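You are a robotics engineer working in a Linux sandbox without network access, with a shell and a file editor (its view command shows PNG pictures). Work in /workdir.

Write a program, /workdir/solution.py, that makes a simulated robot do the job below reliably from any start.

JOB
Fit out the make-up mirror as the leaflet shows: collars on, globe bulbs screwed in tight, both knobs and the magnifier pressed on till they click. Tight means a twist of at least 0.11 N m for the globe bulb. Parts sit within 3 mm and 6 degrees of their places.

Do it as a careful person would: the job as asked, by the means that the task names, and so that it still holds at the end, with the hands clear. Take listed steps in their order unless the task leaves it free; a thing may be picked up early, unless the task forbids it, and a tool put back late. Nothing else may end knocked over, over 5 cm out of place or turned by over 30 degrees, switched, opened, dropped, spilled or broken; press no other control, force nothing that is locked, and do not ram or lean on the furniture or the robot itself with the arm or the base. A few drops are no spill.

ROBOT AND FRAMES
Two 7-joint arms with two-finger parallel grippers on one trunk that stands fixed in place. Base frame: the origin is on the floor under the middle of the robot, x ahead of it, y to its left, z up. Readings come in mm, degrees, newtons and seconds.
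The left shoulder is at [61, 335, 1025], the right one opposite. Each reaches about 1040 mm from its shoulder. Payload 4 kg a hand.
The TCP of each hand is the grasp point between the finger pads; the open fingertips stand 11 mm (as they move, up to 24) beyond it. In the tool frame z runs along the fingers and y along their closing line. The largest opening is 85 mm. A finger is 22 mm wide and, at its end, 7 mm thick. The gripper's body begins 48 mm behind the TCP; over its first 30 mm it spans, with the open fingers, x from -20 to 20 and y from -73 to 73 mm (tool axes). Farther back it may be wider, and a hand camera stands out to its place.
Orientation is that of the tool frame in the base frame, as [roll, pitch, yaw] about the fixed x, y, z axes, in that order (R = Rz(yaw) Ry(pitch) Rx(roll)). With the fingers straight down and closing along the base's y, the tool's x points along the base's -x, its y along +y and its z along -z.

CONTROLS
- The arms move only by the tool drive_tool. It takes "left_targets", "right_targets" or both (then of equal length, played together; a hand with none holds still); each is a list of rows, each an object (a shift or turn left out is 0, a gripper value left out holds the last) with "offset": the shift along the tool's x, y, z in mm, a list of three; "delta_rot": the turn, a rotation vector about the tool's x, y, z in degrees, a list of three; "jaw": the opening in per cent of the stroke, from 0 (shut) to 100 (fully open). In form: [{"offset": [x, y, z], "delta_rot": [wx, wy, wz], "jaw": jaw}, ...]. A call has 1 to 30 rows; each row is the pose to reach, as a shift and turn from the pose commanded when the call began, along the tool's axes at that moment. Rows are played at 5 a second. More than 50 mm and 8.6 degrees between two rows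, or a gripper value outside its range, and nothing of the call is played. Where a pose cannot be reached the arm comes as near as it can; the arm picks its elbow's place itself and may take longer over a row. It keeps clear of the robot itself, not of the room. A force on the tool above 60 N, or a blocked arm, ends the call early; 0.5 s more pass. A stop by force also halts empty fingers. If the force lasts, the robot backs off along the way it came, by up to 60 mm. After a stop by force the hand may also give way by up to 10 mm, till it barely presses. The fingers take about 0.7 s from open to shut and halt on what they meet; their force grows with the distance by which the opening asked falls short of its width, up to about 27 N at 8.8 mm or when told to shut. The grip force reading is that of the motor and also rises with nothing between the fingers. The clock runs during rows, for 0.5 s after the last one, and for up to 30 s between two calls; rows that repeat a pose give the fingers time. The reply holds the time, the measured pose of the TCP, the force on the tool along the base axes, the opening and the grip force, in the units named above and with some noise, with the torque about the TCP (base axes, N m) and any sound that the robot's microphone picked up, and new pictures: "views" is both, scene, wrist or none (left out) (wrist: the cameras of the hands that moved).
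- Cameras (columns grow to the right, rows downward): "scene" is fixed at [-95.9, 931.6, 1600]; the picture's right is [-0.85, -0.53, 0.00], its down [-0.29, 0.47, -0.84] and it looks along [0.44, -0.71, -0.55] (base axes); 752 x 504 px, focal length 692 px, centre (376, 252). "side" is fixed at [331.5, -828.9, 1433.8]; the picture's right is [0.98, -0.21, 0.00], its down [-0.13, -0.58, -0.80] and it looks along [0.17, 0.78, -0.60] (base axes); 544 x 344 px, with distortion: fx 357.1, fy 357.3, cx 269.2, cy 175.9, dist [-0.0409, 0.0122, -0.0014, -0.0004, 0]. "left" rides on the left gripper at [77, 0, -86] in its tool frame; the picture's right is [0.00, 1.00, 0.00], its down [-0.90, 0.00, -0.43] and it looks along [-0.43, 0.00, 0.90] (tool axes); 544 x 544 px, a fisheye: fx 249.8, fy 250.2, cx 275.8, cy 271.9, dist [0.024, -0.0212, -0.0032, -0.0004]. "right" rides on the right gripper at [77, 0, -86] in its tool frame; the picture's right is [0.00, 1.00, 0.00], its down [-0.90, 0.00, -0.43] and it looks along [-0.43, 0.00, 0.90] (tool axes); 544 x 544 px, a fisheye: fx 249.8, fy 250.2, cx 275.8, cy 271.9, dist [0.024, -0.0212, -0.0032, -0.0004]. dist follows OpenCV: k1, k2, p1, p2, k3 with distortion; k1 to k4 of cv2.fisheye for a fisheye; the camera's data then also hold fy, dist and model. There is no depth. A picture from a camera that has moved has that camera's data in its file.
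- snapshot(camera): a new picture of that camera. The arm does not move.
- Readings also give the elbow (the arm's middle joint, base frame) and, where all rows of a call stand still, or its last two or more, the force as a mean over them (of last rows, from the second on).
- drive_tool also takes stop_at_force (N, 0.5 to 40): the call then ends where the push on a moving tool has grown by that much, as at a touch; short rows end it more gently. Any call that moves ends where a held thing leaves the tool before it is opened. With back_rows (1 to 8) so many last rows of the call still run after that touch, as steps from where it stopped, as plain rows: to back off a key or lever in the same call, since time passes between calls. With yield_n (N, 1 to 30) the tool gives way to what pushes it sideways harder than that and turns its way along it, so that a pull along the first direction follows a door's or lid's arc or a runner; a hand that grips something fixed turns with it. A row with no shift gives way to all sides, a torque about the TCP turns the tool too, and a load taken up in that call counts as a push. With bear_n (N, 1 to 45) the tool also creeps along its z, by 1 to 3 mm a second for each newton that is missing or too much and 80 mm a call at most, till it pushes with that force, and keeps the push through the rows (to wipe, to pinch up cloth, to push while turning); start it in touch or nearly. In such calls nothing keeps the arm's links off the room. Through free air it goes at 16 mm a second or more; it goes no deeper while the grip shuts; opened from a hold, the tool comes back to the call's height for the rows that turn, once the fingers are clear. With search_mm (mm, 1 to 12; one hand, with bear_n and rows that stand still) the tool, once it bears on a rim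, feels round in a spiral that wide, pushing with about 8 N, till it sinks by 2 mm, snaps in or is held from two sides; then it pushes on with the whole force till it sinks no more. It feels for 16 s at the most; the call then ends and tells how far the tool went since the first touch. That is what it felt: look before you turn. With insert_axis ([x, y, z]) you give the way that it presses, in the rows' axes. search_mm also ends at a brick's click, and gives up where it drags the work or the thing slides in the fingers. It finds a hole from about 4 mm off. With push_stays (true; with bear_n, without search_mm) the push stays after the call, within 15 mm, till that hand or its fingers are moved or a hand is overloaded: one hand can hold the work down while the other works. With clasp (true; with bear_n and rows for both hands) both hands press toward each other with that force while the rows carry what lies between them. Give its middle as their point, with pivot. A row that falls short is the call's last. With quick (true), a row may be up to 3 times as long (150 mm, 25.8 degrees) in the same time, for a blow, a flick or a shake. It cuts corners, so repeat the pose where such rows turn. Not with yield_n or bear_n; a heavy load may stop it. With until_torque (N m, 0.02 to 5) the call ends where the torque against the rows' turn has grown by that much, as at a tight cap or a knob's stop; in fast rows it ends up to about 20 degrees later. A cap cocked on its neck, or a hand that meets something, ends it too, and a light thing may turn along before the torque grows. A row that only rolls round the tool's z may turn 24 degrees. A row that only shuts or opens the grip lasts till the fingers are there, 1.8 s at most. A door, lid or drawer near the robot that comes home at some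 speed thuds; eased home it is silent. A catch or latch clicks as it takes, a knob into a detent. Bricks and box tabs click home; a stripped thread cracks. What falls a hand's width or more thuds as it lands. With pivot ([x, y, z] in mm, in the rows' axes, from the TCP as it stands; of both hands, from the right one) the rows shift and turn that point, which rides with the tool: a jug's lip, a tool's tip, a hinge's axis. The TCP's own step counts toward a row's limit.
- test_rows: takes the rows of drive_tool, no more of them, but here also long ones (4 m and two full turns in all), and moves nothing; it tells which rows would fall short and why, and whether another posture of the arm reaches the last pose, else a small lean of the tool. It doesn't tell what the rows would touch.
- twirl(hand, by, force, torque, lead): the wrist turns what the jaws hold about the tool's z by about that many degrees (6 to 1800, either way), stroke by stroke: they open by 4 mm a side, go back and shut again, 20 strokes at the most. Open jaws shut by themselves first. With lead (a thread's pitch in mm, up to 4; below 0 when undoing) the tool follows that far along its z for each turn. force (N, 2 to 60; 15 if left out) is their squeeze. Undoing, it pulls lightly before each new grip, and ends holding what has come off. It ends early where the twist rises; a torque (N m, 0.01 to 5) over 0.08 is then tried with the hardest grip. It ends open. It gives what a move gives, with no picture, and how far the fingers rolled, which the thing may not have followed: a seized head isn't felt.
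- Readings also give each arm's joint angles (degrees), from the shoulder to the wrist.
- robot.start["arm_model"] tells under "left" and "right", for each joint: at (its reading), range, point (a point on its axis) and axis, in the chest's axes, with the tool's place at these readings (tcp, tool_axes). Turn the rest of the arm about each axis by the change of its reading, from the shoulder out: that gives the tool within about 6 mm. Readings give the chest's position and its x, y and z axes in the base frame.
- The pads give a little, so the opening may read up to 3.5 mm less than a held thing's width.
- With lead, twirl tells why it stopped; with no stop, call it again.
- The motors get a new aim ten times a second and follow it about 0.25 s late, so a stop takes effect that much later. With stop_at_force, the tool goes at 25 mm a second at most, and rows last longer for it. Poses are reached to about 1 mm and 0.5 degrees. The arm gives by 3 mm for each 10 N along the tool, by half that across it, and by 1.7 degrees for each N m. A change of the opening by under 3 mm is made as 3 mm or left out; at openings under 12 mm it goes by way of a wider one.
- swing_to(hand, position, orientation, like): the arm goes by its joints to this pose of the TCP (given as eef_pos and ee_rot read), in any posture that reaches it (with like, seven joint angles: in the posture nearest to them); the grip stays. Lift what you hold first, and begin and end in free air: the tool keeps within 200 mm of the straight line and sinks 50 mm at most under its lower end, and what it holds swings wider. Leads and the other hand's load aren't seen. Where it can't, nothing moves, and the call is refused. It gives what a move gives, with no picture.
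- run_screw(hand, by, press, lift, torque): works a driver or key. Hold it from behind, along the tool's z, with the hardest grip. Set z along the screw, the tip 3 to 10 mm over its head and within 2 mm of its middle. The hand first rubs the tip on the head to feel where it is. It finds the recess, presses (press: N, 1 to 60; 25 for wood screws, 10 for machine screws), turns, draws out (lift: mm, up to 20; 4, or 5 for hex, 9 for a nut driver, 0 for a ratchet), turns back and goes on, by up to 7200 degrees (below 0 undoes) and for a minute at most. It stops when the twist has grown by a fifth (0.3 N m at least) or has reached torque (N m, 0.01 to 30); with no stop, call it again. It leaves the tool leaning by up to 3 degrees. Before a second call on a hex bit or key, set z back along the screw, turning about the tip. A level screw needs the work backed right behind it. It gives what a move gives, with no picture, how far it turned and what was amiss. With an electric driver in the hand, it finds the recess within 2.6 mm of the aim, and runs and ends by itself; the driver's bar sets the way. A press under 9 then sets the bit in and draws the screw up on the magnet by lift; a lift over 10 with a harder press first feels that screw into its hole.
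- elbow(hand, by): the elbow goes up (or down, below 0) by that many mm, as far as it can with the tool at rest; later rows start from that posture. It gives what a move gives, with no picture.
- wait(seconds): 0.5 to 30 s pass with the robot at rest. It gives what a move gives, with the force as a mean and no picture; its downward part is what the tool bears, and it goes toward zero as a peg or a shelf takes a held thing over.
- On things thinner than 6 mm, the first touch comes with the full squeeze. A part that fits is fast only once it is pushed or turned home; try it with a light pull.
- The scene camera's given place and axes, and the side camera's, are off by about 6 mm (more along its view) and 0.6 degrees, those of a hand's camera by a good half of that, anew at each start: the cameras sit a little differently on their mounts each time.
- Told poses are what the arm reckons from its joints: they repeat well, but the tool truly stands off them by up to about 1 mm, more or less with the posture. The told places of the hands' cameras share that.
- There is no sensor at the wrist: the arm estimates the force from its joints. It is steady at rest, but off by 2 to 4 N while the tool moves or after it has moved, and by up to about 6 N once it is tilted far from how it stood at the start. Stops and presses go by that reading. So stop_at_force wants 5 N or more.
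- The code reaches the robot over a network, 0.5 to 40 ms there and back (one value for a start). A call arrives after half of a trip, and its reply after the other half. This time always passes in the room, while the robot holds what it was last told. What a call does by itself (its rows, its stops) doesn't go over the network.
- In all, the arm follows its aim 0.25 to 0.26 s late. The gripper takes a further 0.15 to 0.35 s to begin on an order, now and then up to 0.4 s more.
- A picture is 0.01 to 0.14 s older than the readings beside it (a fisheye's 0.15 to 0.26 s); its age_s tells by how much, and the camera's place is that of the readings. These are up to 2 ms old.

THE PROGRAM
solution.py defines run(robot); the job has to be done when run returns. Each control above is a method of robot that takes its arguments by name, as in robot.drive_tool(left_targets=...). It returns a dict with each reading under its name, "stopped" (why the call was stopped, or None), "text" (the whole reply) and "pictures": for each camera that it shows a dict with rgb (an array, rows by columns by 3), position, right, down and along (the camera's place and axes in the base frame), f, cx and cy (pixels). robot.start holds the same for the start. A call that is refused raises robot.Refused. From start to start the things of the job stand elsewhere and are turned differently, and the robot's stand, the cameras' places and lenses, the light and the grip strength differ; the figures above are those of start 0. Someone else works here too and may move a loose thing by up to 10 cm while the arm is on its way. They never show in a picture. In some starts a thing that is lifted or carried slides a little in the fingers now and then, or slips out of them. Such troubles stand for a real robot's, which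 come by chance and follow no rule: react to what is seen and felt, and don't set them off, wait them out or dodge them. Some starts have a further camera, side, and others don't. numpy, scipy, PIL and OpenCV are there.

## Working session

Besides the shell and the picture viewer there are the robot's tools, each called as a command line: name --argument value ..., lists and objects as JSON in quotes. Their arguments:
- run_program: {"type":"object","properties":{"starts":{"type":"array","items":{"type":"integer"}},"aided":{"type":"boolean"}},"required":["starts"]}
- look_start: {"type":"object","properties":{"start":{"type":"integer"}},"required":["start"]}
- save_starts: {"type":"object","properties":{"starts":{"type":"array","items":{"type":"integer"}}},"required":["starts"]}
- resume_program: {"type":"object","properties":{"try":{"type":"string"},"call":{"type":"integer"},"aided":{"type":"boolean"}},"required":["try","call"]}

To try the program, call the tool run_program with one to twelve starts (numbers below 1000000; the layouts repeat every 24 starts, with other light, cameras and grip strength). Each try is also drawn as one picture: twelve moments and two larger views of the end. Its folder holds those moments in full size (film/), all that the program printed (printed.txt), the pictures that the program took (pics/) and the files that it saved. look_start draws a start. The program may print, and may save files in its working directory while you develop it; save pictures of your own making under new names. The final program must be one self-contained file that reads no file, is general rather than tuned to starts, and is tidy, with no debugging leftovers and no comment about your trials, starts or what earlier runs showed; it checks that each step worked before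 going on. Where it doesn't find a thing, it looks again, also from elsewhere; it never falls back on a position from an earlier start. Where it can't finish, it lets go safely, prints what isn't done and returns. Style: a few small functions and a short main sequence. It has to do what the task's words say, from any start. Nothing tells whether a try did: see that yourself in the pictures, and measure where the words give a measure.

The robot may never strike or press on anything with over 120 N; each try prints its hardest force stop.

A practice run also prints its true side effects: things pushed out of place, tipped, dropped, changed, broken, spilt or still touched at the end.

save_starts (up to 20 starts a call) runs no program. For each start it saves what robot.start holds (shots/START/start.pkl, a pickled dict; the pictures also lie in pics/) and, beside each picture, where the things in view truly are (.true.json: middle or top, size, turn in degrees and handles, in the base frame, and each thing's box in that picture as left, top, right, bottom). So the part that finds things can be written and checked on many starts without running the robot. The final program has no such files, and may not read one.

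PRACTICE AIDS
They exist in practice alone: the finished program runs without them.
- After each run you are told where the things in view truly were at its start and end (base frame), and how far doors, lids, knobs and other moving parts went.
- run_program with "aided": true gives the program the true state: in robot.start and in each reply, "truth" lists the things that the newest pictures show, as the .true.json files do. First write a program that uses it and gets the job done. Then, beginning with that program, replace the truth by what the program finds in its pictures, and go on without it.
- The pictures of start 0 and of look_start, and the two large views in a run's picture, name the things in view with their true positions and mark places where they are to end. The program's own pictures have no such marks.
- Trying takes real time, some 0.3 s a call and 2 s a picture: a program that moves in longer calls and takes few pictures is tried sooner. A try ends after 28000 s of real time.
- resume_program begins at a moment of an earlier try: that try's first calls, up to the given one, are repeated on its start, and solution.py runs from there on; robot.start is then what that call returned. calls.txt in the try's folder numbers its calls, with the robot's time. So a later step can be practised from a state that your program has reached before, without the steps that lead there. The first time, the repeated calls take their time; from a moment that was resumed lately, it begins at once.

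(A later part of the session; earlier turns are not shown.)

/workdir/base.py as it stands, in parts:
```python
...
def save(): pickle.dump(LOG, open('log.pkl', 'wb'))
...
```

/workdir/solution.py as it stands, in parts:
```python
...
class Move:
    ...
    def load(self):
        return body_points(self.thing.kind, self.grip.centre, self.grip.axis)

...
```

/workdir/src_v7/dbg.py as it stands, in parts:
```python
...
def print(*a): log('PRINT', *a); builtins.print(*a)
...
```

View /workdir/runs/039_start30010/film.png

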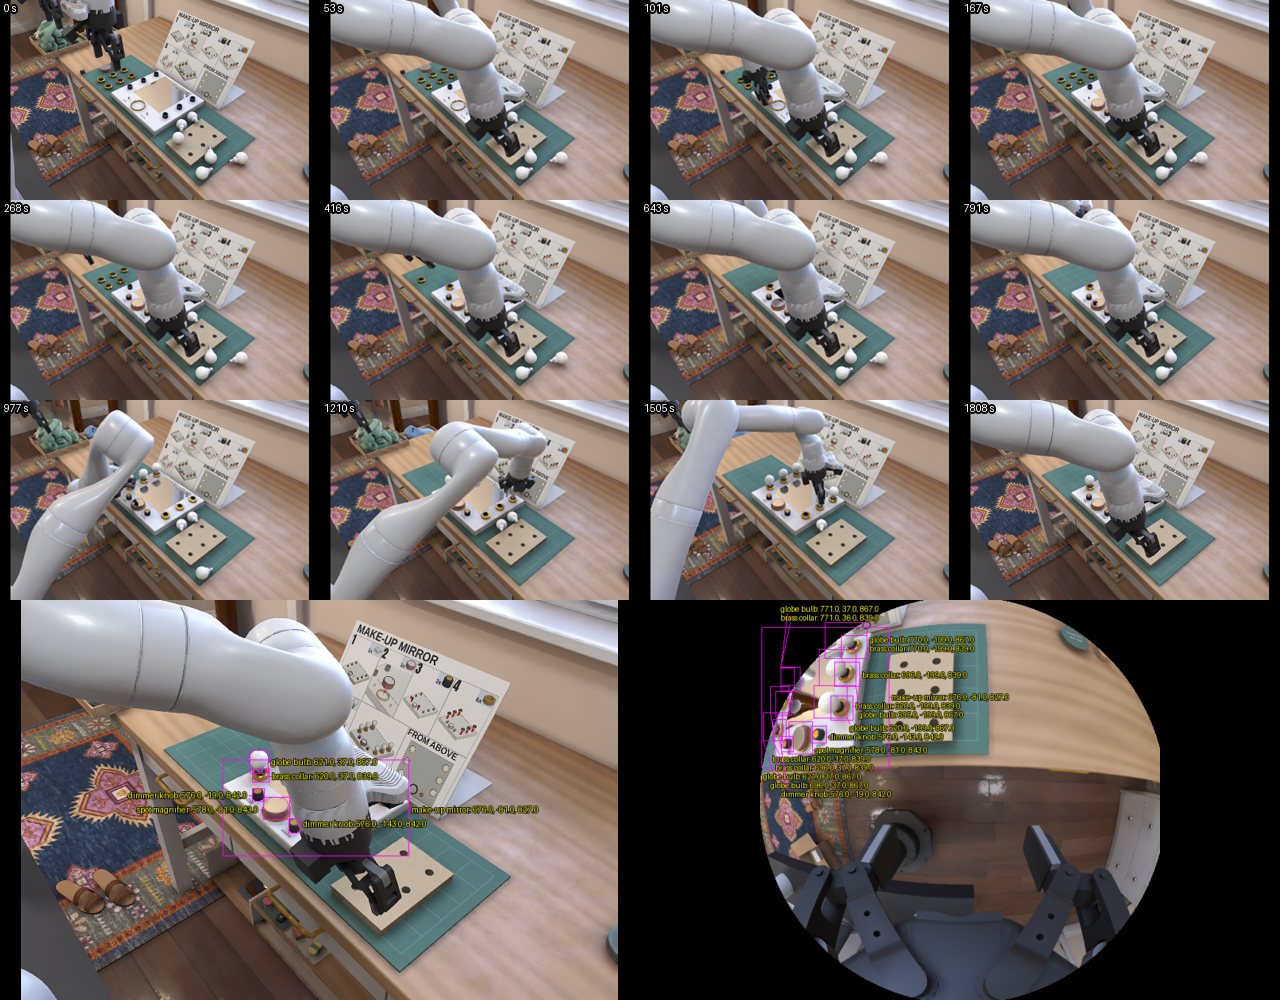

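run_program --starts '[30012,30013,30014,30015,30016,30017,30018,30019,30020,30021,30022,30023]'

```text
start 30012: the program ran to its end; ended at 1697 s after 1063 calls; force stops 0; side effects: none; picture: runs/040_start30012/film.png
truly, at the start (base frame, mm): make-up mirror middle [625.0, -80.0, 827.0], turned -90.0 degrees; brass collar middle [515.0, 135.0, 811.0], turned -90.0 degrees; brass collar middle [515.0, 200.0, 811.0], turned -90.0 degrees; brass collar middle [580.0, 107.0, 811.0], turned 69.0 degrees; brass collar middle [580.0, 200.0, 811.0], turned -90.0 degrees; brass collar middle [648.0, 114.0, 811.0], turned 95.0 degrees; brass collar middle [676.0, 184.0, 811.0], turned -156.0 degrees; globe bulb middle [523.0, -319.0, 841.0], turned -90.0 degrees; globe bulb middle [585.0, -319.0, 841.0], turned -90.0 degrees; globe bulb middle [647.0, -319.0, 841.0], turned -90.0 degrees; globe bulb middle [661.0, -478.0, 819.0], turned -77.0 degrees; globe bulb middle [508.0, -431.0, 827.0], turned -29.0 degrees; globe bulb middle [478.0, -523.0, 817.0], turned 127.0 degrees; dimmer knob middle [487.0, 295.0, 814.0], turned -47.0 degrees; dimmer knob middle [655.0, 270.0, 814.0], turned -90.0 degrees; spot magnifier middle [582.0, 270.0, 815.0], turned -90.0 degrees
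truly, at the end (base frame, mm): make-up mirror middle [625.0, -82.0, 827.0], turned -90.0 degrees; brass collar middle [571.0, 36.0, 839.0], turned -103.0 degrees; brass collar middle [569.0, -200.0, 839.0], turned -123.0 degrees; brass collar middle [646.0, 36.0, 839.0], turned 102.0 degrees; brass collar middle [644.0, -200.0, 839.0], turned -115.0 degrees; brass collar middle [721.0, 35.0, 839.0], turned 94.0 degrees; brass collar middle [719.0, -201.0, 839.0], turned 174.0 degrees; globe bulb middle [571.0, 37.0, 867.0], turned 132.0 degrees; globe bulb middle [646.0, 36.0, 867.0], turned 124.0 degrees; globe bulb middle [721.0, 36.0, 867.0], turned 116.0 degrees; globe bulb middle [719.0, -200.0, 867.0], turned 42.0 degrees; globe bulb middle [644.0, -200.0, 867.0], turned -12.0 degrees; globe bulb middle [569.0, -199.0, 867.0], turned 17.0 degrees; dimmer knob middle [525.0, -19.0, 842.0], turned -116.0 degrees; dimmer knob middle [525.0, -143.0, 842.0], turned -164.0 degrees; spot magnifier middle [527.0, -81.0, 843.0], turned -120.0 degrees

start 30013: the program ran to its end; ended at 1748 s after 1080 calls; force stops 0; side effects: none; picture: runs/040_start30013/film.png
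truly, at the start (base frame, mm): make-up mirror middle [725.0, 20.0, 827.0], turned -90.0 degrees; brass collar middle [615.0, 235.0, 811.0], turned -90.0 degrees; brass collar middle [615.0, 300.0, 811.0], turned -90.0 degrees; brass collar middle [680.0, 235.0, 811.0], turned -90.0 degrees; brass collar middle [680.0, 300.0, 811.0], turned -90.0 degrees; brass collar middle [745.0, 235.0, 811.0], turned -90.0 degrees; brass collar middle [745.0, 300.0, 811.0], turned -90.0 degrees; globe bulb middle [623.0, -219.0, 841.0], turned -90.0 degrees; globe bulb middle [685.0, -219.0, 841.0], turned -90.0 degrees; globe bulb middle [747.0, -219.0, 841.0], turned -90.0 degrees; globe bulb middle [623.0, -281.0, 841.0], turned -90.0 degrees; globe bulb middle [635.0, -431.0, 817.0], turned -67.0 degrees; globe bulb middle [740.0, -338.0, 826.0], turned -122.0 degrees; dimmer knob middle [564.0, 286.0, 812.0], turned -132.0 degrees; dimmer knob middle [787.0, 351.0, 814.0], turned 104.0 degrees; spot magnifier middle [663.0, 411.0, 815.0], turned -118.0 degrees
truly, at the end (base frame, mm): make-up mirror middle [726.0, 19.0, 827.0], turned -90.0 degrees; brass collar middle [671.0, 138.0, 839.0], turned -100.0 degrees; brass collar middle [671.0, -98.0, 839.0], turned -130.0 degrees; brass collar middle [747.0, 137.0, 839.0], turned -99.0 degrees; brass collar middle [745.0, -99.0, 839.0], turned -120.0 degrees; brass collar middle [822.0, 137.0, 839.0], turned -89.0 degrees; brass collar middle [820.0, -98.0, 839.0], turned -120.0 degrees; globe bulb middle [671.0, 138.0, 867.0], turned 134.0 degrees; globe bulb middle [746.0, 137.0, 867.0], turned 113.0 degrees; globe bulb middle [821.0, 137.0, 867.0], turned 125.0 degrees; globe bulb middle [821.0, -99.0, 867.0],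 turned 103.0 degrees; globe bulb middle [746.0, -99.0, 867.0], turned -177.0 degrees; globe bulb middle [671.0, -98.0, 867.0], turned 19.0 degrees; dimmer knob middle [626.0, -42.0, 842.0], turned 148.0 degrees; dimmer knob middle [626.0, 82.0, 842.0], turned 16.0 degrees; spot magnifier middle [628.0, 20.0, 843.0], turned -158.0 degrees

start 30014: the program ran to its end; ended at 1809 s after 1121 calls; force stops 0; side effects: none; picture: runs/040_start30014/film.png
truly, at the start (base frame, mm): make-up mirror middle [725.0, -80.0, 827.0], turned -90.0 degrees; brass collar middle [615.0, 135.0, 811.0], turned -90.0 degrees; brass collar middle [615.0, 200.0, 811.0], turned -90.0 degrees; brass collar middle [682.0, 111.0, 811.0], turned 149.0 degrees; brass collar middle [781.0, 262.0, 811.0], turned -3.0 degrees; brass collar middle [772.0, 109.0, 811.0], turned -47.0 degrees; brass collar middle [745.0, 200.0, 811.0], turned -90.0 degrees; globe bulb middle [623.0, -319.0, 841.0], turned -90.0 degrees; globe bulb middle [685.0, -319.0, 841.0], turned -90.0 degrees; globe bulb middle [737.0, -270.0, 827.0], turned 152.0 degrees; globe bulb middle [680.0, -496.0, 828.0], turned -102.0 degrees; globe bulb middle [685.0, -381.0, 841.0], turned -90.0 degrees; globe bulb middle [606.0, -446.0, 822.0], turned -69.0 degrees; dimmer knob middle [623.0, 326.0, 811.0], turned -139.0 degrees; dimmer knob middle [750.0, 321.0, 812.0], turned -134.0 degrees; spot magnifier middle [714.0, 260.0, 815.0], turned 6.0 degrees
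truly, at the end (base frame, mm): make-up mirror middle [727.0, -81.0, 827.0], turned -90.0 degrees; brass collar middle [672.0, 37.0, 839.0], turned -100.0 degrees; brass collar middle [748.0, -199.0, 839.0], turned -119.0 degrees; brass collar middle [747.0, 37.0, 839.0], turned 129.0 degrees; brass collar middle [673.0, -199.0, 839.0], turned -32.0 degrees; brass collar middle [822.0, 37.0, 839.0], turned -17.0 degrees; brass collar middle [822.0, -198.0, 839.0], turned -119.0 degrees; globe bulb middle [747.0, 37.0, 867.0], turned 124.0 degrees; globe bulb middle [822.0, 37.0, 867.0], turned 124.0 degrees; globe bulb middle [823.0, -199.0, 867.0], turned 34.0 degrees; globe bulb middle [673.0, -199.0, 867.0], turned 43.0 degrees; globe bulb middle [672.0, 37.0, 867.0], turned 123.0 degrees; globe bulb middle [748.0, -199.0, 867.0], turned 83.0 degrees; dimmer knob middle [627.0, -143.0, 842.0], turned 138.0 degrees; dimmer knob middle [627.0, -19.0, 842.0], turned 168.0 degrees; spot magnifier middle [629.0, -81.0, 843.0], turned -24.0 degrees

start 30015: the program ran to its end; ended at 1831 s after 1130 calls; force stops 0; side effects: none; picture: runs/040_start30015/film.png
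truly, at the start (base frame, mm): make-up mirror middle [675.0, -80.0, 827.0], turned -90.0 degrees; brass collar middle [563.0, 124.0, 811.0], turned 90.0 degrees; brass collar middle [565.0, 200.0, 811.0], turned -90.0 degrees; brass collar middle [630.0, 135.0, 811.0], turned -90.0 degrees; brass collar middle [630.0, 200.0, 811.0], turned -90.0 degrees; brass collar middle [695.0, 135.0, 811.0], turned -90.0 degrees; brass collar middle [711.0, 214.0, 811.0], turned 177.0 degrees; globe bulb middle [573.0, -319.0, 841.0], turned -90.0 degrees; globe bulb middle [635.0, -319.0, 841.0], turned -90.0 degrees; globe bulb middle [697.0, -319.0, 841.0], turned -90.0 degrees; globe bulb middle [625.0, -448.0, 822.0], turned 12.0 degrees; globe bulb middle [688.0, -520.0, 817.0], turned -119.0 degrees; globe bulb middle [550.0, -468.0, 819.0], turned -99.0 degrees; dimmer knob middle [544.0, 278.0, 814.0], turned 47.0 degrees; dimmer knob middle [688.0, 310.0, 814.0], turned 102.0 degrees; spot magnifier middle [632.0, 270.0, 815.0], turned -90.0 degrees
truly, at the end (base frame, mm): make-up mirror middle [675.0, -79.0, 827.0], turned -90.0 degrees; brass collar middle [620.0, 39.0, 839.0], turned 82.0 degrees; brass collar middle [620.0, -197.0, 839.0], turned -119.0 degrees; brass collar middle [695.0, 39.0, 839.0], turned -102.0 degrees; brass collar middle [694.0, -196.0, 839.0], turned -120.0 degrees; brass collar middle [770.0, 39.0, 839.0], turned -90.0 degrees; brass collar middle [770.0, -197.0, 839.0], turned 147.0 degrees; globe bulb middle [620.0, 39.0, 867.0], turned 124.0 degrees; globe bulb middle [695.0, 39.0, 867.0], turned 124.0 degrees; globe bulb middle [770.0, 39.0, 867.0], turned 124.0 degrees; globe bulb middle [770.0, -197.0, 867.0], turned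 92.0 degrees; globe bulb middle [620.0, -197.0, 867.0], turned 75.0 degrees; globe bulb middle [695.0, -197.0, 867.0], turned 68.0 degrees; dimmer knob middle [575.0, -141.0, 842.0], turned -34.0 degrees; dimmer knob middle [575.0, -17.0, 842.0], turned 14.0 degrees; spot magnifier middle [577.0, -79.0, 843.0], turned -120.0 degrees

start 30016: the program ran to its end; ended at 1657 s after 1043 calls; force stops 0; side effects: none; picture: runs/040_start30016/film.png
truly, at the start (base frame, mm): make-up mirror middle [625.0, 20.0, 827.0], turned -90.0 degrees; brass collar middle [515.0, 235.0, 811.0], turned -90.0 degrees; brass collar middle [515.0, 300.0, 811.0], turned -90.0 degrees; brass collar middle [580.0, 235.0, 811.0], turned -90.0 degrees; brass collar middle [580.0, 300.0, 811.0], turned -90.0 degrees; brass collar middle [645.0, 208.0, 811.0], turned -112.0 degrees; brass collar middle [658.0, 422.0, 810.0], turned -151.0 degrees; globe bulb middle [523.0, -219.0, 841.0], turned -90.0 degrees; globe bulb middle [585.0, -219.0, 841.0], turned -90.0 degrees; globe bulb middle [647.0, -219.0, 841.0], turned -90.0 degrees; globe bulb middle [523.0, -281.0, 841.0], turned -90.0 degrees; globe bulb middle [522.0, -337.0, 821.0], turned 161.0 degrees; globe bulb middle [598.0, -356.0, 821.0], turned -159.0 degrees; dimmer knob middle [514.0, 422.0, 812.0], turned 156.0 degrees; dimmer knob middle [655.0, 338.0, 814.0], turned -156.0 degrees; spot magnifier middle [581.0, 394.0, 815.0], turned -168.0 degrees
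truly, at the end (base frame, mm): make-up mirror middle [625.0, 20.0, 827.0], turned -90.0 degrees; brass collar middle [570.0, 138.0, 839.0], turned -98.0 degrees; brass collar middle [646.0, -98.0, 839.0], turned -130.0 degrees; brass collar middle [646.0, 137.0, 839.0], turned -98.0 degrees; brass collar middle [720.0, -99.0, 839.0], turned -120.0 degrees; brass collar middle [721.0, 137.0, 839.0], turned -71.0 degrees; brass collar middle [570.0, -98.0, 839.0], turned 154.0 degrees; globe bulb middle [571.0, 138.0, 867.0], turned 133.0 degrees; globe bulb middle [646.0, 138.0, 867.0], turned 123.0 degrees; globe bulb middle [721.0, 137.0, 867.0], turned 123.0 degrees; globe bulb middle [720.0, -99.0, 867.0], turned 103.0 degrees; globe bulb middle [570.0, -98.0, 867.0], turned 43.0 degrees; globe bulb middle [645.0, -98.0, 867.0], turned 63.0 degrees; dimmer knob middle [525.0, 82.0, 842.0], turned 46.0 degrees; dimmer knob middle [525.0, -42.0, 842.0], turned 114.0 degrees; spot magnifier middle [527.0, 20.0, 843.0], turned 152.0 degrees

start 30017: the program ran to its end; ended at 1783 s after 1117 calls; force stops 0; side effects: none; picture: runs/040_start30017/film.png
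truly, at the start (base frame, mm): make-up mirror middle [625.0, 20.0, 827.0], turned -90.0 degrees; brass collar middle [515.0, 235.0, 811.0], turned -90.0 degrees; brass collar middle [515.0, 300.0, 811.0], turned -90.0 degrees; brass collar middle [580.0, 235.0, 811.0], turned -90.0 degrees; brass collar middle [580.0, 300.0, 811.0], turned -90.0 degrees; brass collar middle [681.0, 238.0, 811.0], turned -174.0 degrees; brass collar middle [645.0, 300.0, 811.0], turned -90.0 degrees; globe bulb middle [523.0, -219.0, 841.0], turned -90.0 degrees; globe bulb middle [585.0, -219.0, 841.0], turned -90.0 degrees; globe bulb middle [647.0, -219.0, 841.0], turned -90.0 degrees; globe bulb middle [575.0, -467.0, 817.0], turned 113.0 degrees; globe bulb middle [548.0, -423.0, 817.0], turned 159.0 degrees; globe bulb middle [647.0, -281.0, 841.0], turned -90.0 degrees; dimmer knob middle [510.0, 370.0, 814.0], turned -90.0 degrees; dimmer knob middle [690.0, 349.0, 814.0], turned 44.0 degrees; spot magnifier middle [582.0, 370.0, 815.0], turned -90.0 degrees
truly, at the end (base frame, mm): make-up mirror middle [624.0, 20.0, 827.0], turned -90.0 degrees; brass collar middle [569.0, 139.0, 839.0], turned -100.0 degrees; brass collar middle [568.0, -97.0, 839.0], turned -131.0 degrees; brass collar middle [644.0, 139.0, 839.0], turned -100.0 degrees; brass collar middle [644.0, -98.0, 839.0], turned -130.0 degrees; brass collar middle [719.0, 138.0, 839.0], turned 176.0 degrees; brass collar middle [717.0, -98.0, 839.0], turned -120.0 degrees; globe bulb middle [569.0, 139.0, 867.0], turned 123.0 degrees; globe bulb middle [644.0, 138.0, 867.0], turned 123.0 degrees; globe bulb middle [719.0, 138.0, 867.0], turned 134.0 degrees; globe bulb middle [643.0, -98.0, 867.0], turned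 45.0 degrees; globe bulb middle [568.0, -97.0, 867.0], turned -79.0 degrees; globe bulb middle [718.0, -98.0, 867.0], turned 103.0 degrees; dimmer knob middle [523.0, -41.0, 842.0], turned -171.0 degrees; dimmer knob middle [524.0, 83.0, 842.0], turned -17.0 degrees; spot magnifier middle [526.0, 21.0, 843.0], turned -120.0 degrees

start 30018: the program ran to its end; ended at 1753 s after 1090 calls; force stops 0; side effects: none; picture: runs/040_start30018/film.png
truly, at the start (base frame, mm): make-up mirror middle [675.0, -30.0, 827.0], turned -90.0 degrees; brass collar middle [567.0, 309.0, 811.0], turned -152.0 degrees; brass collar middle [565.0, 250.0, 811.0], turned -90.0 degrees; brass collar middle [630.0, 185.0, 811.0], turned -90.0 degrees; brass collar middle [630.0, 250.0, 811.0], turned -90.0 degrees; brass collar middle [695.0, 185.0, 811.0], turned -90.0 degrees; brass collar middle [724.0, 247.0, 811.0], turned 171.0 degrees; globe bulb middle [573.0, -269.0, 841.0], turned -90.0 degrees; globe bulb middle [635.0, -269.0, 841.0], turned -90.0 degrees; globe bulb middle [697.0, -269.0, 841.0], turned -90.0 degrees; globe bulb middle [724.0, -424.0, 819.0], turned -97.0 degrees; globe bulb middle [571.0, -439.0, 827.0], turned -80.0 degrees; globe bulb middle [622.0, -385.0, 821.0], turned -136.0 degrees; dimmer knob middle [511.0, 330.0, 811.0], turned -163.0 degrees; dimmer knob middle [706.0, 298.0, 814.0], turned -163.0 degrees; spot magnifier middle [652.0, 345.0, 815.0], turned 91.0 degrees
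truly, at the end (base frame, mm): make-up mirror middle [676.0, -31.0, 827.0], turned -90.0 degrees; brass collar middle [621.0, -149.0, 839.0], turned 168.0 degrees; brass collar middle [696.0, -148.0, 839.0], turned -118.0 degrees; brass collar middle [697.0, 86.0, 839.0], turned -99.0 degrees; brass collar middle [622.0, 87.0, 839.0], turned -98.0 degrees; brass collar middle [772.0, 87.0, 839.0], turned -98.0 degrees; brass collar middle [771.0, -150.0, 839.0], turned 151.0 degrees; globe bulb middle [622.0, 87.0, 867.0], turned 123.0 degrees; globe bulb middle [697.0, 87.0, 867.0], turned 114.0 degrees; globe bulb middle [772.0, 87.0, 867.0], turned 112.0 degrees; globe bulb middle [771.0, -149.0, 867.0], turned 4.0 degrees; globe bulb middle [621.0, -149.0, 867.0], turned 9.0 degrees; globe bulb middle [696.0, -149.0, 867.0], turned 53.0 degrees; dimmer knob middle [576.0, 31.0, 842.0], turned -163.0 degrees; dimmer knob middle [576.0, -93.0, 842.0], turned 137.0 degrees; spot magnifier middle [578.0, -31.0, 843.0], turned 51.0 degrees

start 30019: the program ran to its end; ended at 1728 s after 1065 calls; force stops 0; side effects: none; picture: runs/040_start30019/film.png
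truly, at the start (base frame, mm): make-up mirror middle [725.0, -80.0, 827.0], turned -90.0 degrees; brass collar middle [615.0, 135.0, 811.0], turned -90.0 degrees; brass collar middle [615.0, 200.0, 811.0], turned -90.0 degrees; brass collar middle [671.0, 120.0, 811.0], turned -53.0 degrees; brass collar middle [680.0, 200.0, 811.0], turned -90.0 degrees; brass collar middle [745.0, 135.0, 811.0], turned -90.0 degrees; brass collar middle [745.0, 200.0, 811.0], turned -90.0 degrees; globe bulb middle [623.0, -319.0, 841.0], turned -90.0 degrees; globe bulb middle [685.0, -319.0, 841.0], turned -90.0 degrees; globe bulb middle [747.0, -319.0, 841.0], turned -90.0 degrees; globe bulb middle [652.0, -455.0, 821.0], turned -163.0 degrees; globe bulb middle [775.0, -459.0, 821.0], turned -30.0 degrees; globe bulb middle [747.0, -381.0, 841.0], turned -90.0 degrees; dimmer knob middle [592.0, 320.0, 812.0], turned -146.0 degrees; dimmer knob middle [715.0, 313.0, 814.0], turned -134.0 degrees; spot magnifier middle [658.0, 270.0, 815.0], turned 93.0 degrees
truly, at the end (base frame, mm): make-up mirror middle [727.0, -83.0, 827.0], turned -90.0 degrees; brass collar middle [672.0, 36.0, 839.0], turned -103.0 degrees; brass collar middle [671.0, -201.0, 839.0], turned -120.0 degrees; brass collar middle [747.0, 35.0, 839.0], turned -54.0 degrees; brass collar middle [746.0, -201.0, 839.0], turned -120.0 degrees; brass collar middle [822.0, 34.0, 839.0], turned -92.0 degrees; brass collar middle [821.0, -202.0, 839.0], turned -120.0 degrees; globe bulb middle [672.0, 35.0, 867.0], turned 124.0 degrees; globe bulb middle [747.0, 35.0, 867.0], turned 124.0 degrees; globe bulb middle [822.0, 35.0, 867.0], turned 123.0 degrees; globe bulb middle [671.0, -201.0, 867.0], turned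 -31.0 degrees; globe bulb middle [746.0, -201.0, 867.0], turned 120.0 degrees; globe bulb middle [821.0, -201.0, 867.0], turned 102.0 degrees; dimmer knob middle [626.0, -144.0, 842.0], turned 156.0 degrees; dimmer knob middle [627.0, -20.0, 842.0], turned 135.0 degrees; spot magnifier middle [629.0, -82.0, 843.0], turned 63.0 degrees

start 30020: the program ran to its end; ended at 2139 s after 1287 calls; force stops 0; side effects: none; picture: runs/040_start30020/film.png
truly, at the start (base frame, mm): make-up mirror middle [725.0, -30.0, 827.0], turned -90.0 degrees; brass collar middle [615.0, 185.0, 811.0], turned -90.0 degrees; brass collar middle [615.0, 250.0, 811.0], turned -90.0 degrees; brass collar middle [680.0, 185.0, 811.0], turned -90.0 degrees; brass collar middle [680.0, 250.0, 811.0], turned -90.0 degrees; brass collar middle [745.0, 185.0, 811.0], turned -90.0 degrees; brass collar middle [775.0, 263.0, 811.0], turned -171.0 degrees; globe bulb middle [623.0, -269.0, 841.0], turned -90.0 degrees; globe bulb middle [676.0, -220.0, 826.0], turned 103.0 degrees; globe bulb middle [747.0, -269.0, 841.0], turned -90.0 degrees; globe bulb middle [600.0, -379.0, 826.0], turned -47.0 degrees; globe bulb middle [707.0, -450.0, 817.0], turned -164.0 degrees; globe bulb middle [756.0, -390.0, 822.0], turned -177.0 degrees; dimmer knob middle [752.0, 374.0, 812.0], turned -97.0 degrees; dimmer knob middle [719.0, 326.0, 814.0], turned -10.0 degrees; spot magnifier middle [659.0, 370.0, 814.0], turned -6.0 degrees
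truly, at the end (base frame, mm): make-up mirror middle [726.0, -31.0, 827.0], turned -90.0 degrees; brass collar middle [671.0, 87.0, 839.0], turned -90.0 degrees; brass collar middle [672.0, -150.0, 839.0], turned -119.0 degrees; brass collar middle [746.0, 87.0, 839.0], turned -92.0 degrees; brass collar middle [746.0, -149.0, 839.0], turned -110.0 degrees; brass collar middle [821.0, 87.0, 839.0], turned -94.0 degrees; brass collar middle [822.0, -149.0, 839.0], turned 167.0 degrees; globe bulb middle [746.0, 87.0, 867.0], turned 108.0 degrees; globe bulb middle [747.0, -149.0, 867.0], turned 48.0 degrees; globe bulb middle [821.0, 87.0, 867.0], turned 111.0 degrees; globe bulb middle [671.0, 87.0, 867.0], turned 10.0 degrees; globe bulb middle [822.0, -149.0, 867.0], turned 162.0 degrees; globe bulb middle [672.0, -149.0, 867.0], turned -30.0 degrees; dimmer knob middle [626.0, 31.0, 842.0], turned -168.0 degrees; dimmer knob middle [627.0, -93.0, 842.0], turned -89.0 degrees; spot magnifier middle [628.0, -31.0, 843.0], turned -37.0 degrees

start 30021: the program ran to its end; ended at 2066 s after 1220 calls; force stops 0; side effects: none; picture: runs/040_start30021/film.png
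truly, at the start (base frame, mm): make-up mirror middle [725.0, -80.0, 827.0], turned -90.0 degrees; brass collar middle [615.0, 135.0, 811.0], turned -90.0 degrees; brass collar middle [615.0, 200.0, 811.0], turned -90.0 degrees; brass collar middle [680.0, 135.0, 811.0], turned -90.0 degrees; brass collar middle [680.0, 200.0, 811.0], turned -90.0 degrees; brass collar middle [780.0, 131.0, 811.0], turned 15.0 degrees; brass collar middle [745.0, 200.0, 811.0], turned -90.0 degrees; globe bulb middle [623.0, -319.0, 841.0], turned -90.0 degrees; globe bulb middle [677.0, -261.0, 822.0], turned 125.0 degrees; globe bulb middle [755.0, -269.0, 827.0], turned 139.0 degrees; globe bulb middle [608.0, -452.0, 822.0], turned -81.0 degrees; globe bulb middle [736.0, -471.0, 822.0], turned -122.0 degrees; globe bulb middle [747.0, -381.0, 841.0], turned -90.0 degrees; dimmer knob middle [572.0, 322.0, 812.0], turned 127.0 degrees; dimmer knob middle [755.0, 270.0, 814.0], turned -90.0 degrees; spot magnifier middle [687.0, 297.0, 815.0], turned 161.0 degrees
truly, at the end (base frame, mm): make-up mirror middle [726.0, -80.0, 827.0], turned -90.0 degrees; brass collar middle [671.0, 38.0, 839.0], turned -101.0 degrees; brass collar middle [671.0, -199.0, 839.0], turned -120.0 degrees; brass collar middle [746.0, 37.0, 839.0], turned -74.0 degrees; brass collar middle [745.0, -199.0, 839.0], turned -119.0 degrees; brass collar middle [821.0, 38.0, 839.0], turned 21.0 degrees; brass collar middle [821.0, -199.0, 839.0], turned -116.0 degrees; globe bulb middle [821.0, 37.0, 867.0], turned 123.0 degrees; globe bulb middle [746.0, -198.0, 867.0], turned -3.0 degrees; globe bulb middle [821.0, -199.0, 867.0], turned 131.0 degrees; globe bulb middle [671.0, 38.0, 867.0], turned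 -43.0 degrees; globe bulb middle [671.0, -198.0, 867.0], turned 46.0 degrees; globe bulb middle [746.0, 38.0, 867.0], turned 124.0 degrees; dimmer knob middle [626.0, -18.0, 842.0], turned 45.0 degrees; dimmer knob middle [626.0, -142.0, 842.0], turned -117.0 degrees; spot magnifier middle [628.0, -80.0, 843.0], turned 121.0 degrees

start 30022: the program ran to its end; ended at 1794 s after 1137 calls; force stops 0; side effects: none; picture: runs/040_start30022/film.png
truly, at the start (base frame, mm): make-up mirror middle [675.0, 70.0, 827.0], turned -90.0 degrees; brass collar middle [565.0, 285.0, 811.0], turned -90.0 degrees; brass collar middle [565.0, 350.0, 811.0], turned -90.0 degrees; brass collar middle [663.0, 296.0, 811.0], turned -81.0 degrees; brass collar middle [615.0, 359.0, 811.0], turned 93.0 degrees; brass collar middle [724.0, 259.0, 811.0], turned 22.0 degrees; brass collar middle [695.0, 350.0, 811.0], turned -90.0 degrees; globe bulb middle [573.0, -169.0, 841.0], turned -90.0 degrees; globe bulb middle [635.0, -169.0, 841.0], turned -90.0 degrees; globe bulb middle [697.0, -169.0, 841.0], turned -90.0 degrees; globe bulb middle [629.0, -279.0, 821.0], turned -32.0 degrees; globe bulb middle [716.0, -302.0, 822.0], turned -138.0 degrees; globe bulb middle [527.0, -326.0, 818.0], turned -178.0 degrees; dimmer knob middle [521.0, 439.0, 814.0], turned -124.0 degrees; dimmer knob middle [705.0, 420.0, 814.0], turned -90.0 degrees; spot magnifier middle [597.0, 425.0, 815.0], turned 110.0 degrees
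truly, at the end (base frame, mm): make-up mirror middle [676.0, 69.0, 827.0], turned -90.0 degrees; brass collar middle [621.0, 186.0, 839.0], turned -90.0 degrees; brass collar middle [621.0, -50.0, 839.0], turned -120.0 degrees; brass collar middle [696.0, 186.0, 839.0], turned -91.0 degrees; brass collar middle [696.0, -49.0, 839.0], turned 63.0 degrees; brass collar middle [770.0, 187.0, 839.0], turned 72.0 degrees; brass collar middle [771.0, -49.0, 839.0], turned -120.0 degrees; globe bulb middle [621.0, 187.0, 867.0], turned 115.0 degrees; globe bulb middle [696.0, 187.0, 867.0], turned 115.0 degrees; globe bulb middle [771.0, 187.0, 867.0], turned 132.0 degrees; globe bulb middle [696.0, -49.0, 867.0], turned 98.0 degrees; globe bulb middle [771.0, -49.0, 867.0], turned 34.0 degrees; globe bulb middle [621.0, -49.0, 867.0], turned 75.0 degrees; dimmer knob middle [576.0, 131.0, 842.0], turned 135.0 degrees; dimmer knob middle [576.0, 7.0, 842.0], turned 170.0 degrees; spot magnifier middle [578.0, 69.0, 843.0], turned 50.0 degrees

start 30023: the program ran to its end; ended at 1733 s after 1079 calls; force stops 0; side effects: none; picture: runs/040_start30023/film.png
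truly, at the start (base frame, mm): make-up mirror middle [675.0, -130.0, 827.0], turned -90.0 degrees; brass collar middle [565.0, 85.0, 811.0], turned -90.0 degrees; brass collar middle [565.0, 150.0, 811.0], turned -90.0 degrees; brass collar middle [630.0, 85.0, 811.0], turned -90.0 degrees; brass collar middle [720.0, 204.0, 811.0], turned 176.0 degrees; brass collar middle [715.0, 75.0, 811.0], turned 79.0 degrees; brass collar middle [695.0, 150.0, 811.0], turned -90.0 degrees; globe bulb middle [573.0, -369.0, 841.0], turned -90.0 degrees; globe bulb middle [635.0, -369.0, 841.0], turned -90.0 degrees; globe bulb middle [697.0, -369.0, 841.0], turned -90.0 degrees; globe bulb middle [716.0, -494.0, 822.0], turned 153.0 degrees; globe bulb middle [635.0, -488.0, 822.0], turned 160.0 degrees; globe bulb middle [558.0, -494.0, 821.0], turned 159.0 degrees; dimmer knob middle [574.0, 253.0, 814.0], turned -136.0 degrees; dimmer knob middle [706.0, 269.0, 813.0], turned -34.0 degrees; spot magnifier middle [639.0, 250.0, 815.0], turned 84.0 degrees
truly, at the end (base frame, mm): make-up mirror middle [678.0, -132.0, 827.0], turned -90.0 degrees; brass collar middle [623.0, -14.0, 839.0], turned -90.0 degrees; brass collar middle [697.0, -249.0, 839.0], turned -111.0 degrees; brass collar middle [698.0, -13.0, 839.0], turned -102.0 degrees; brass collar middle [623.0, -249.0, 839.0], turned 137.0 degrees; brass collar middle [772.0, -14.0, 839.0], turned 70.0 degrees; brass collar middle [772.0, -249.0, 839.0], turned -110.0 degrees; globe bulb middle [623.0, -14.0, 867.0], turned 124.0 degrees; globe bulb middle [698.0, -14.0, 867.0], turned 122.0 degrees; globe bulb middle [773.0, -14.0, 867.0], turned 113.0 degrees; globe bulb middle [773.0, -250.0, 867.0], turned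 -1.0 degrees; globe bulb middle [623.0, -250.0, 867.0], turned -41.0 degrees; globe bulb middle [698.0, -250.0, 867.0], turned 14.0 degrees; dimmer knob middle [578.0, -194.0, 842.0], turned 174.0 degrees; dimmer knob middle [578.0, -70.0, 842.0], turned -117.0 degrees; spot magnifier middle [580.0, -132.0, 843.0], turned 54.0 degrees
```

```bash
cd /workdir; cmp solution.py runs/040_start30023/solution.py && cmp solution.py runs/039_start30000/solution.py && echo same; cat runs/039_*/printed.txt runs/040_*/printed.txt | wc -c; ls runs/040_start30020/pics | grep png | tr '\n' ' ' | cut -c1-500; echo
cat > rec.py <<'E'
import glob,json,numpy as np,os
for d in sorted(glob.glob('runs/039_*')+glob.glob('runs/040_*')):
    F=[f for f in sorted(glob.glob(d+'/pics/*.json')) if not os.path.basename(f).startswith('000')]
    J=[json.load(open(f)) for f in F]
    yaw=np.array([np.degrees(np.arctan2(j['right'][1],j['right'][0])) for j in J]); z=np.array([j['position'][2] for j in J])
    w=lambda a:(a+180)%360-180
    out=[]
    for k in range(len(J)-2):
        a,b=w(yaw[k+1]-yaw[k]),w(yaw[k+2]-yaw[k+1])
        if a*b>0 and 60<abs(a)<82 and 60<abs(b)<82 and z[k:k+3].min()>1010 and len({f.split('_')[-1] for f in F[k:k+3]})==1: out.append(os.path.basename(F[k])[:-5])
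    print(d,len(J),out)
E
python rec.py
```

```text
same
0
000_left.png 000_right.png 000_scene.png 000_side.png 007_left.png 015_right.png 021_right.png 028_right.png 037_left.png 043_left.png 050_left.png 056_left.png 060_left.png 066_left.png 071_left.png 077_left.png 086_left.png 1002_right.png 102_left.png 1078_right.png 1083_right.png 1087_right.png 108_left.png 1092_right.png 1108_right.png 1112_right.png 1117_right.png 1124_right.png 1137_right.png 113_left.png 1142_right.png 119_left.png 1219_right.png 1224_right.png 1227_right.png 1232_right.p

runs/039_start30000 102 ['015_right', '036_left']
runs/039_start30001 107 ['015_right', '037_left']
runs/039_start30002 98 ['015_right', '037_left']
runs/039_start30003 105 ['015_right', '037_left']
runs/039_start30004 108 ['015_right', '037_left', '087_left']
runs/039_start30005 107 ['015_right', '037_left']
runs/039_start30006 104 ['015_right', '037_left']
runs/039_start30007 101 ['015_right', '037_left']
runs/039_start30008 103 ['015_right', '037_left']
runs/039_start30009 105 ['015_right', '037_left']
runs/039_start30010 108 ['015_right', '037_left']
runs/039_start30011 98 ['015_right', '036_left']
runs/040_start30012 102 ['015_right', '036_left']
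runs/040_start30013 104 ['015_right', '037_left']
runs/040_start30014 110 ['015_right', '037_left']
runs/040_start30015 112 ['015_right', '037_left', '274_left']
runs/040_start30016 98 ['015_right', '037_left']
runs/040_start30017 108 ['015_right', '037_left']
runs/040_start30018 105 ['015_right', '037_left']
runs/040_start30019 100 ['015_right', '037_left']
runs/040_start30020 138 ['015_right', '037_left', '169_left', '305_left', '468_left']
runs/040_start30021 123 ['015_right', '037_left', '251_left']
runs/040_start30022 116 ['015_right', '037_left']
runs/040_start30023 105 ['015_right', '037_left']
```

```bash
cd /workdir; sed -i "s/F=\[f for f in sorted(glob.glob(d+'\/pics\/\*.json'))/F=[f for f in sorted(glob.glob(d+'\/pics\/*.json'),key=lambda f:int(os.path.basename(f).split('_')[0]))/" rec.py; cat >> rec.py <<'E'
    for o in out[2:]:
        k=[os.path.basename(f)[:-5] for f in F].index(o)
        ROWS=globals().setdefault('ROWS',[]); ROWS.append([f[:-5]+'.png' for f in (F[k-2],F[k-1],F[k+3],F[k+4])])
from PIL import Image,ImageDraw
S=330; im=Image.new('RGB',(4*S,len(ROWS)*S))
for r,row in enumerate(ROWS):
    for c,f in enumerate(row):
        t=Image.open(f).crop((100,60,450,410)).resize((S,S)); ImageDraw.Draw(t).text((3,3),f[9:].replace('/pics',''),fill='red'); im.paste(t,(c*S,r*S))
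im.save('v/a.png')
E
python rec.py | awk -F"'" 'NF>5'
```

```text
runs/039_start30004 108 ['015_right', '037_left', '087_left']
runs/040_start30015 112 ['015_right', '037_left', '274_left']
runs/040_start30020 138 ['015_right', '037_left', '169_left', '305_left', '468_left']
runs/040_start30021 123 ['015_right', '037_left', '251_left']
runs/040_start30022 116 ['015_right', '037_left', '087_left']
```

View /workdir/v/a.png

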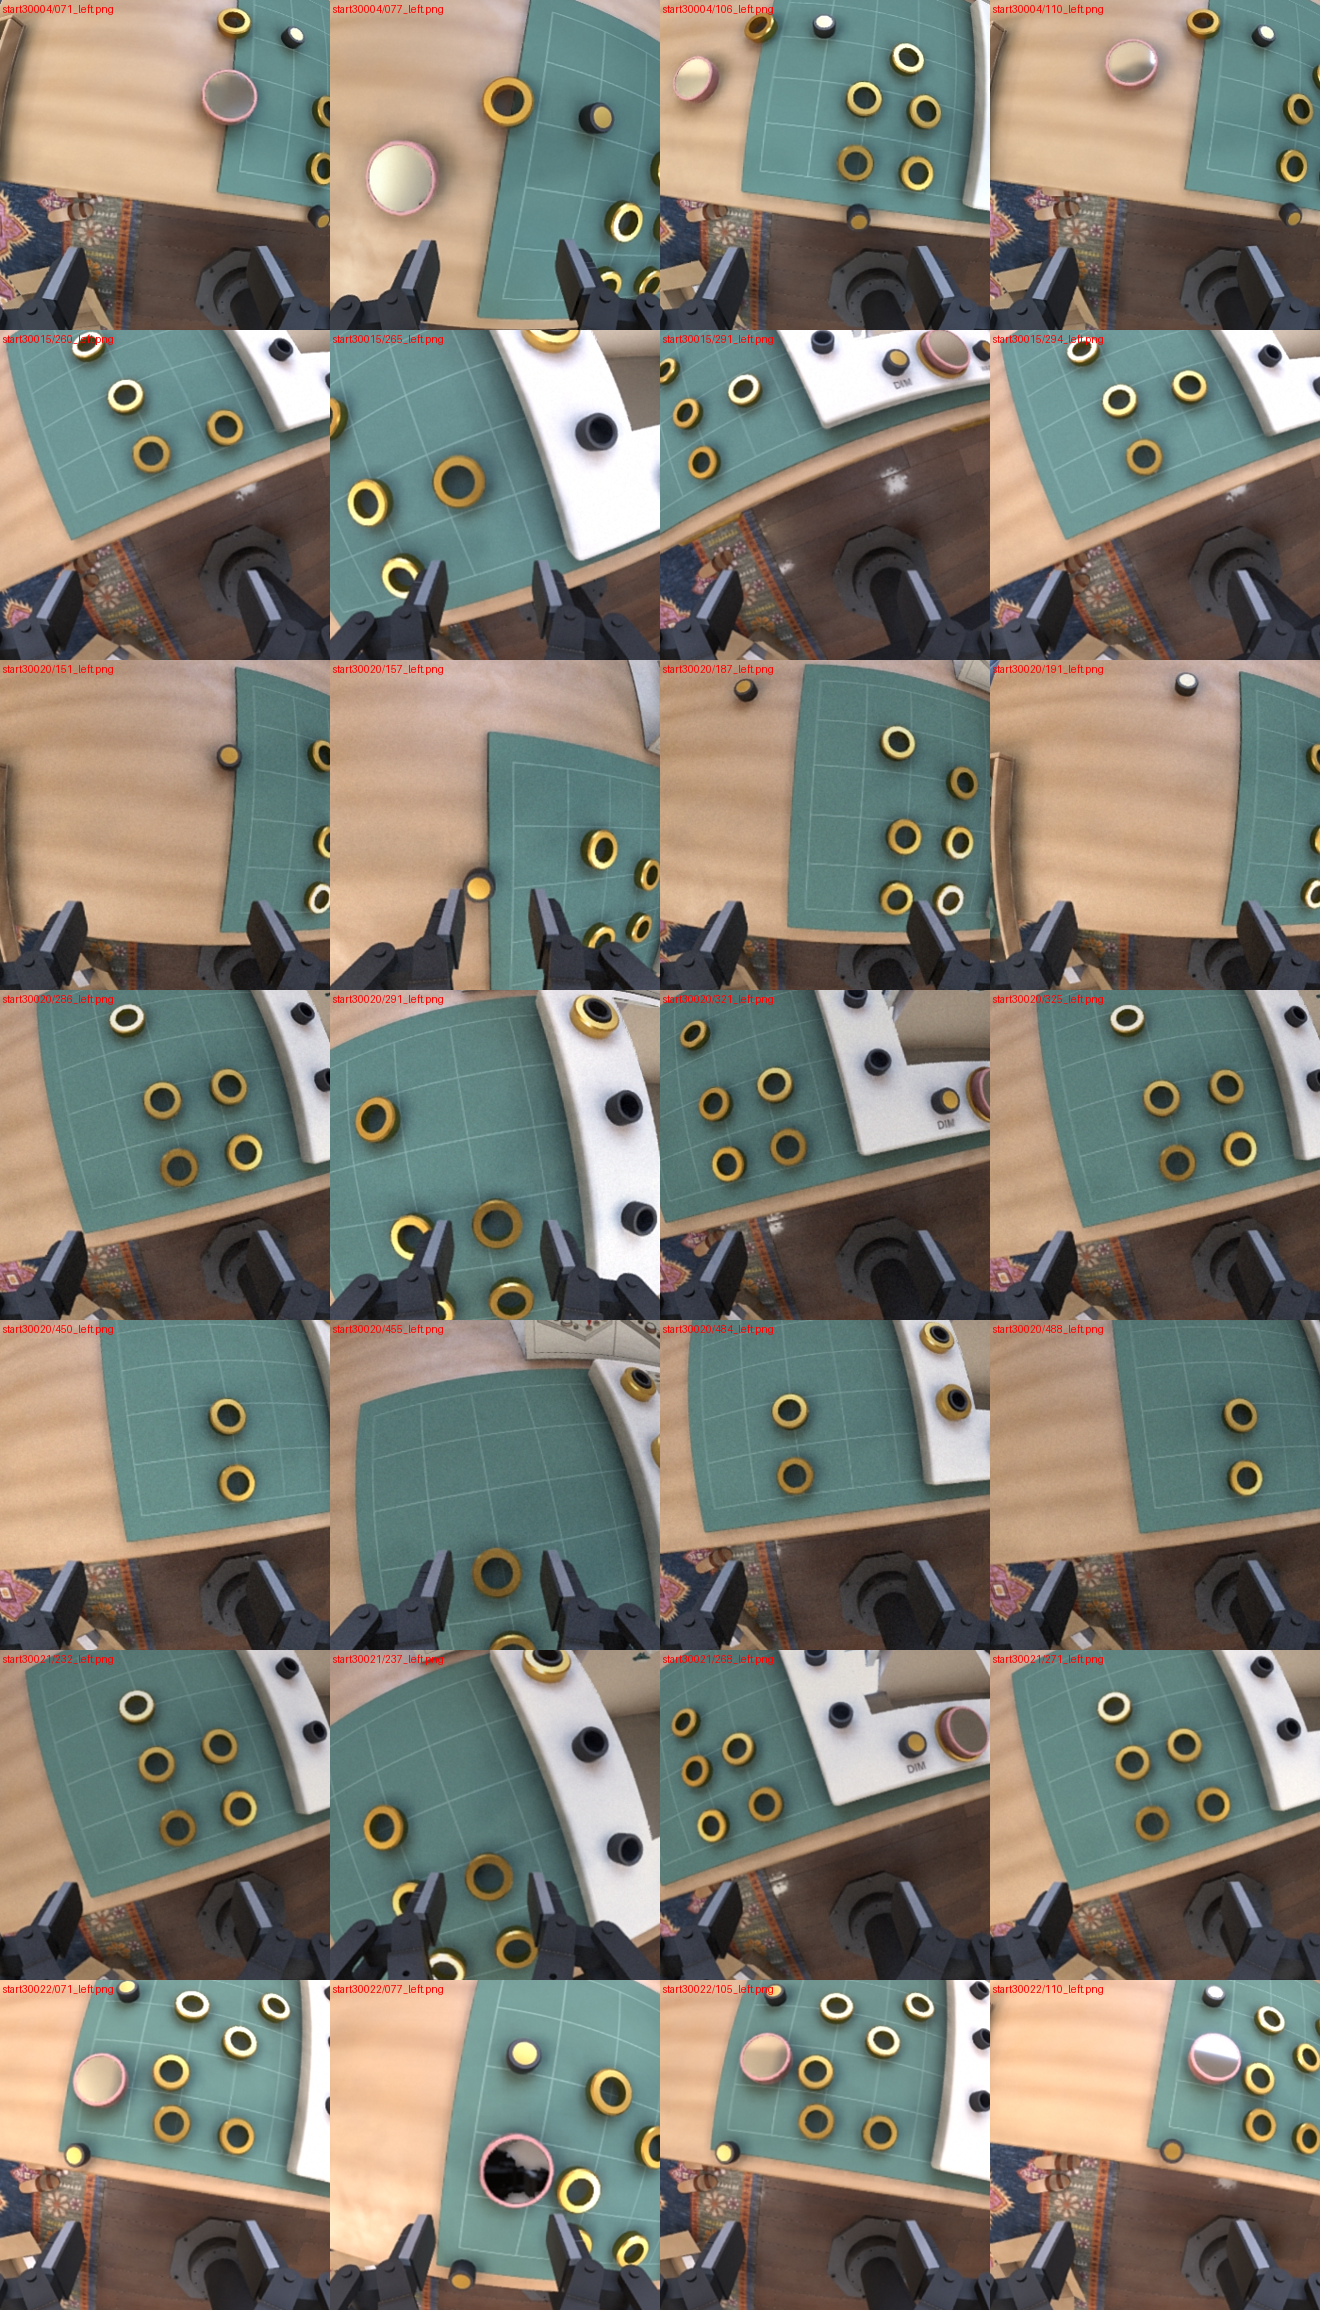

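```bash
cd /workdir; f(){ echo -n "$1 $2: "; awk -v a=$2 '$1>=a && $1<=a+8 {if(p) printf "%.1f ", $2-p; p=$2}' runs/$1/calls.txt; echo; }
echo "logged slips:"; f 038_start20036 216; f 038_start20060 162; f 038_start20060 407; echo "logged empty grip:"; f 038_start20060 252; echo final:; f 040_start30020 157; f 040_start30020 291; f 040_start30020 455; f 040_start30021 237; md5sum solution.py; python -m pyflakes solution.py; grep -nE 'open\(|truth|pickle' solution.py
```

```text
logged slips:
038_start20036 216: 1.0 4.5 1.1 1.2 0.8 1.1 1.1 1.7 
038_start20060 162: 1.0 4.5 2.0 1.2 0.7 1.1 1.1 1.7 
038_start20060 407: 1.0 4.5 1.8 1.1 0.7 1.1 1.1 1.6 
logged empty grip:
038_start20060 252: 1.0 4.5 1.3 1.1 1.1 1.5 1.4 3.3 
final:
040_start30020 157: 0.0 1.5 0.9 0.7 0.1 3.9 1.1 2.1 
040_start30020 291: 1.4 1.0 0.7 0.0 7.3 1.6 0.9 0.8 
040_start30020 455: 1.3 0.7 0.1 1.4 1.0 0.7 0.0 6.5 
040_start30021 237: 1.1 1.3 0.9 0.8 0.0 1.6 1.0 0.7 
a9bd341fee6d6b9af79eb49f59233276  solution.py
python3.13: No module named pyflakes
```

```bash
cd /workdir; f(){ k=$(ls runs/$1/pics | grep png | grep -v '^000' | sort -n | grep -n "^$2_" | cut -d: -f1); n=$(grep snapshot runs/$1/calls.txt | sed -n ${k}p | cut -d' ' -f1); echo -n "$1 pic $2 call $n: "; awk -v a=$n '$1>=a && $1<=a+8 {if(p) printf "%.1f ", $2-p; p=$2}' runs/$1/calls.txt; echo; }
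f 040_start30020 157; f 040_start30020 291; f 040_start30020 455; f 040_start30021 237; f 039_start30004 077; f 040_start30015 265; f 040_start30022 077
```

```text
040_start30020 pic 157 call 131: 1.0 4.5 1.3 1.2 1.1 1.3 1.2 3.7 
040_start30020 pic 291 call 253: 1.0 4.5 1.6 1.2 0.8 1.1 1.1 1.5 
040_start30020 pic 455 call 408: 1.0 4.5 1.7 1.3 0.8 1.3 1.1 1.7 
040_start30021 pic 237 call 204: 1.0 4.6 1.6 1.3 0.7 1.3 1.2 1.7 
039_start30004 pic 077 call 63: 1.2 1.1 1.1 1.2 3.9 0.9 0.8 0.0 
040_start30015 pic 265 call 230: 1.3 1.1 1.1 1.2 3.1 1.0 0.7 0.0 
040_start30022 pic 077 call 63: 1.2 1.1 1.1 1.2 3.7 0.9 0.7 0.0 
```

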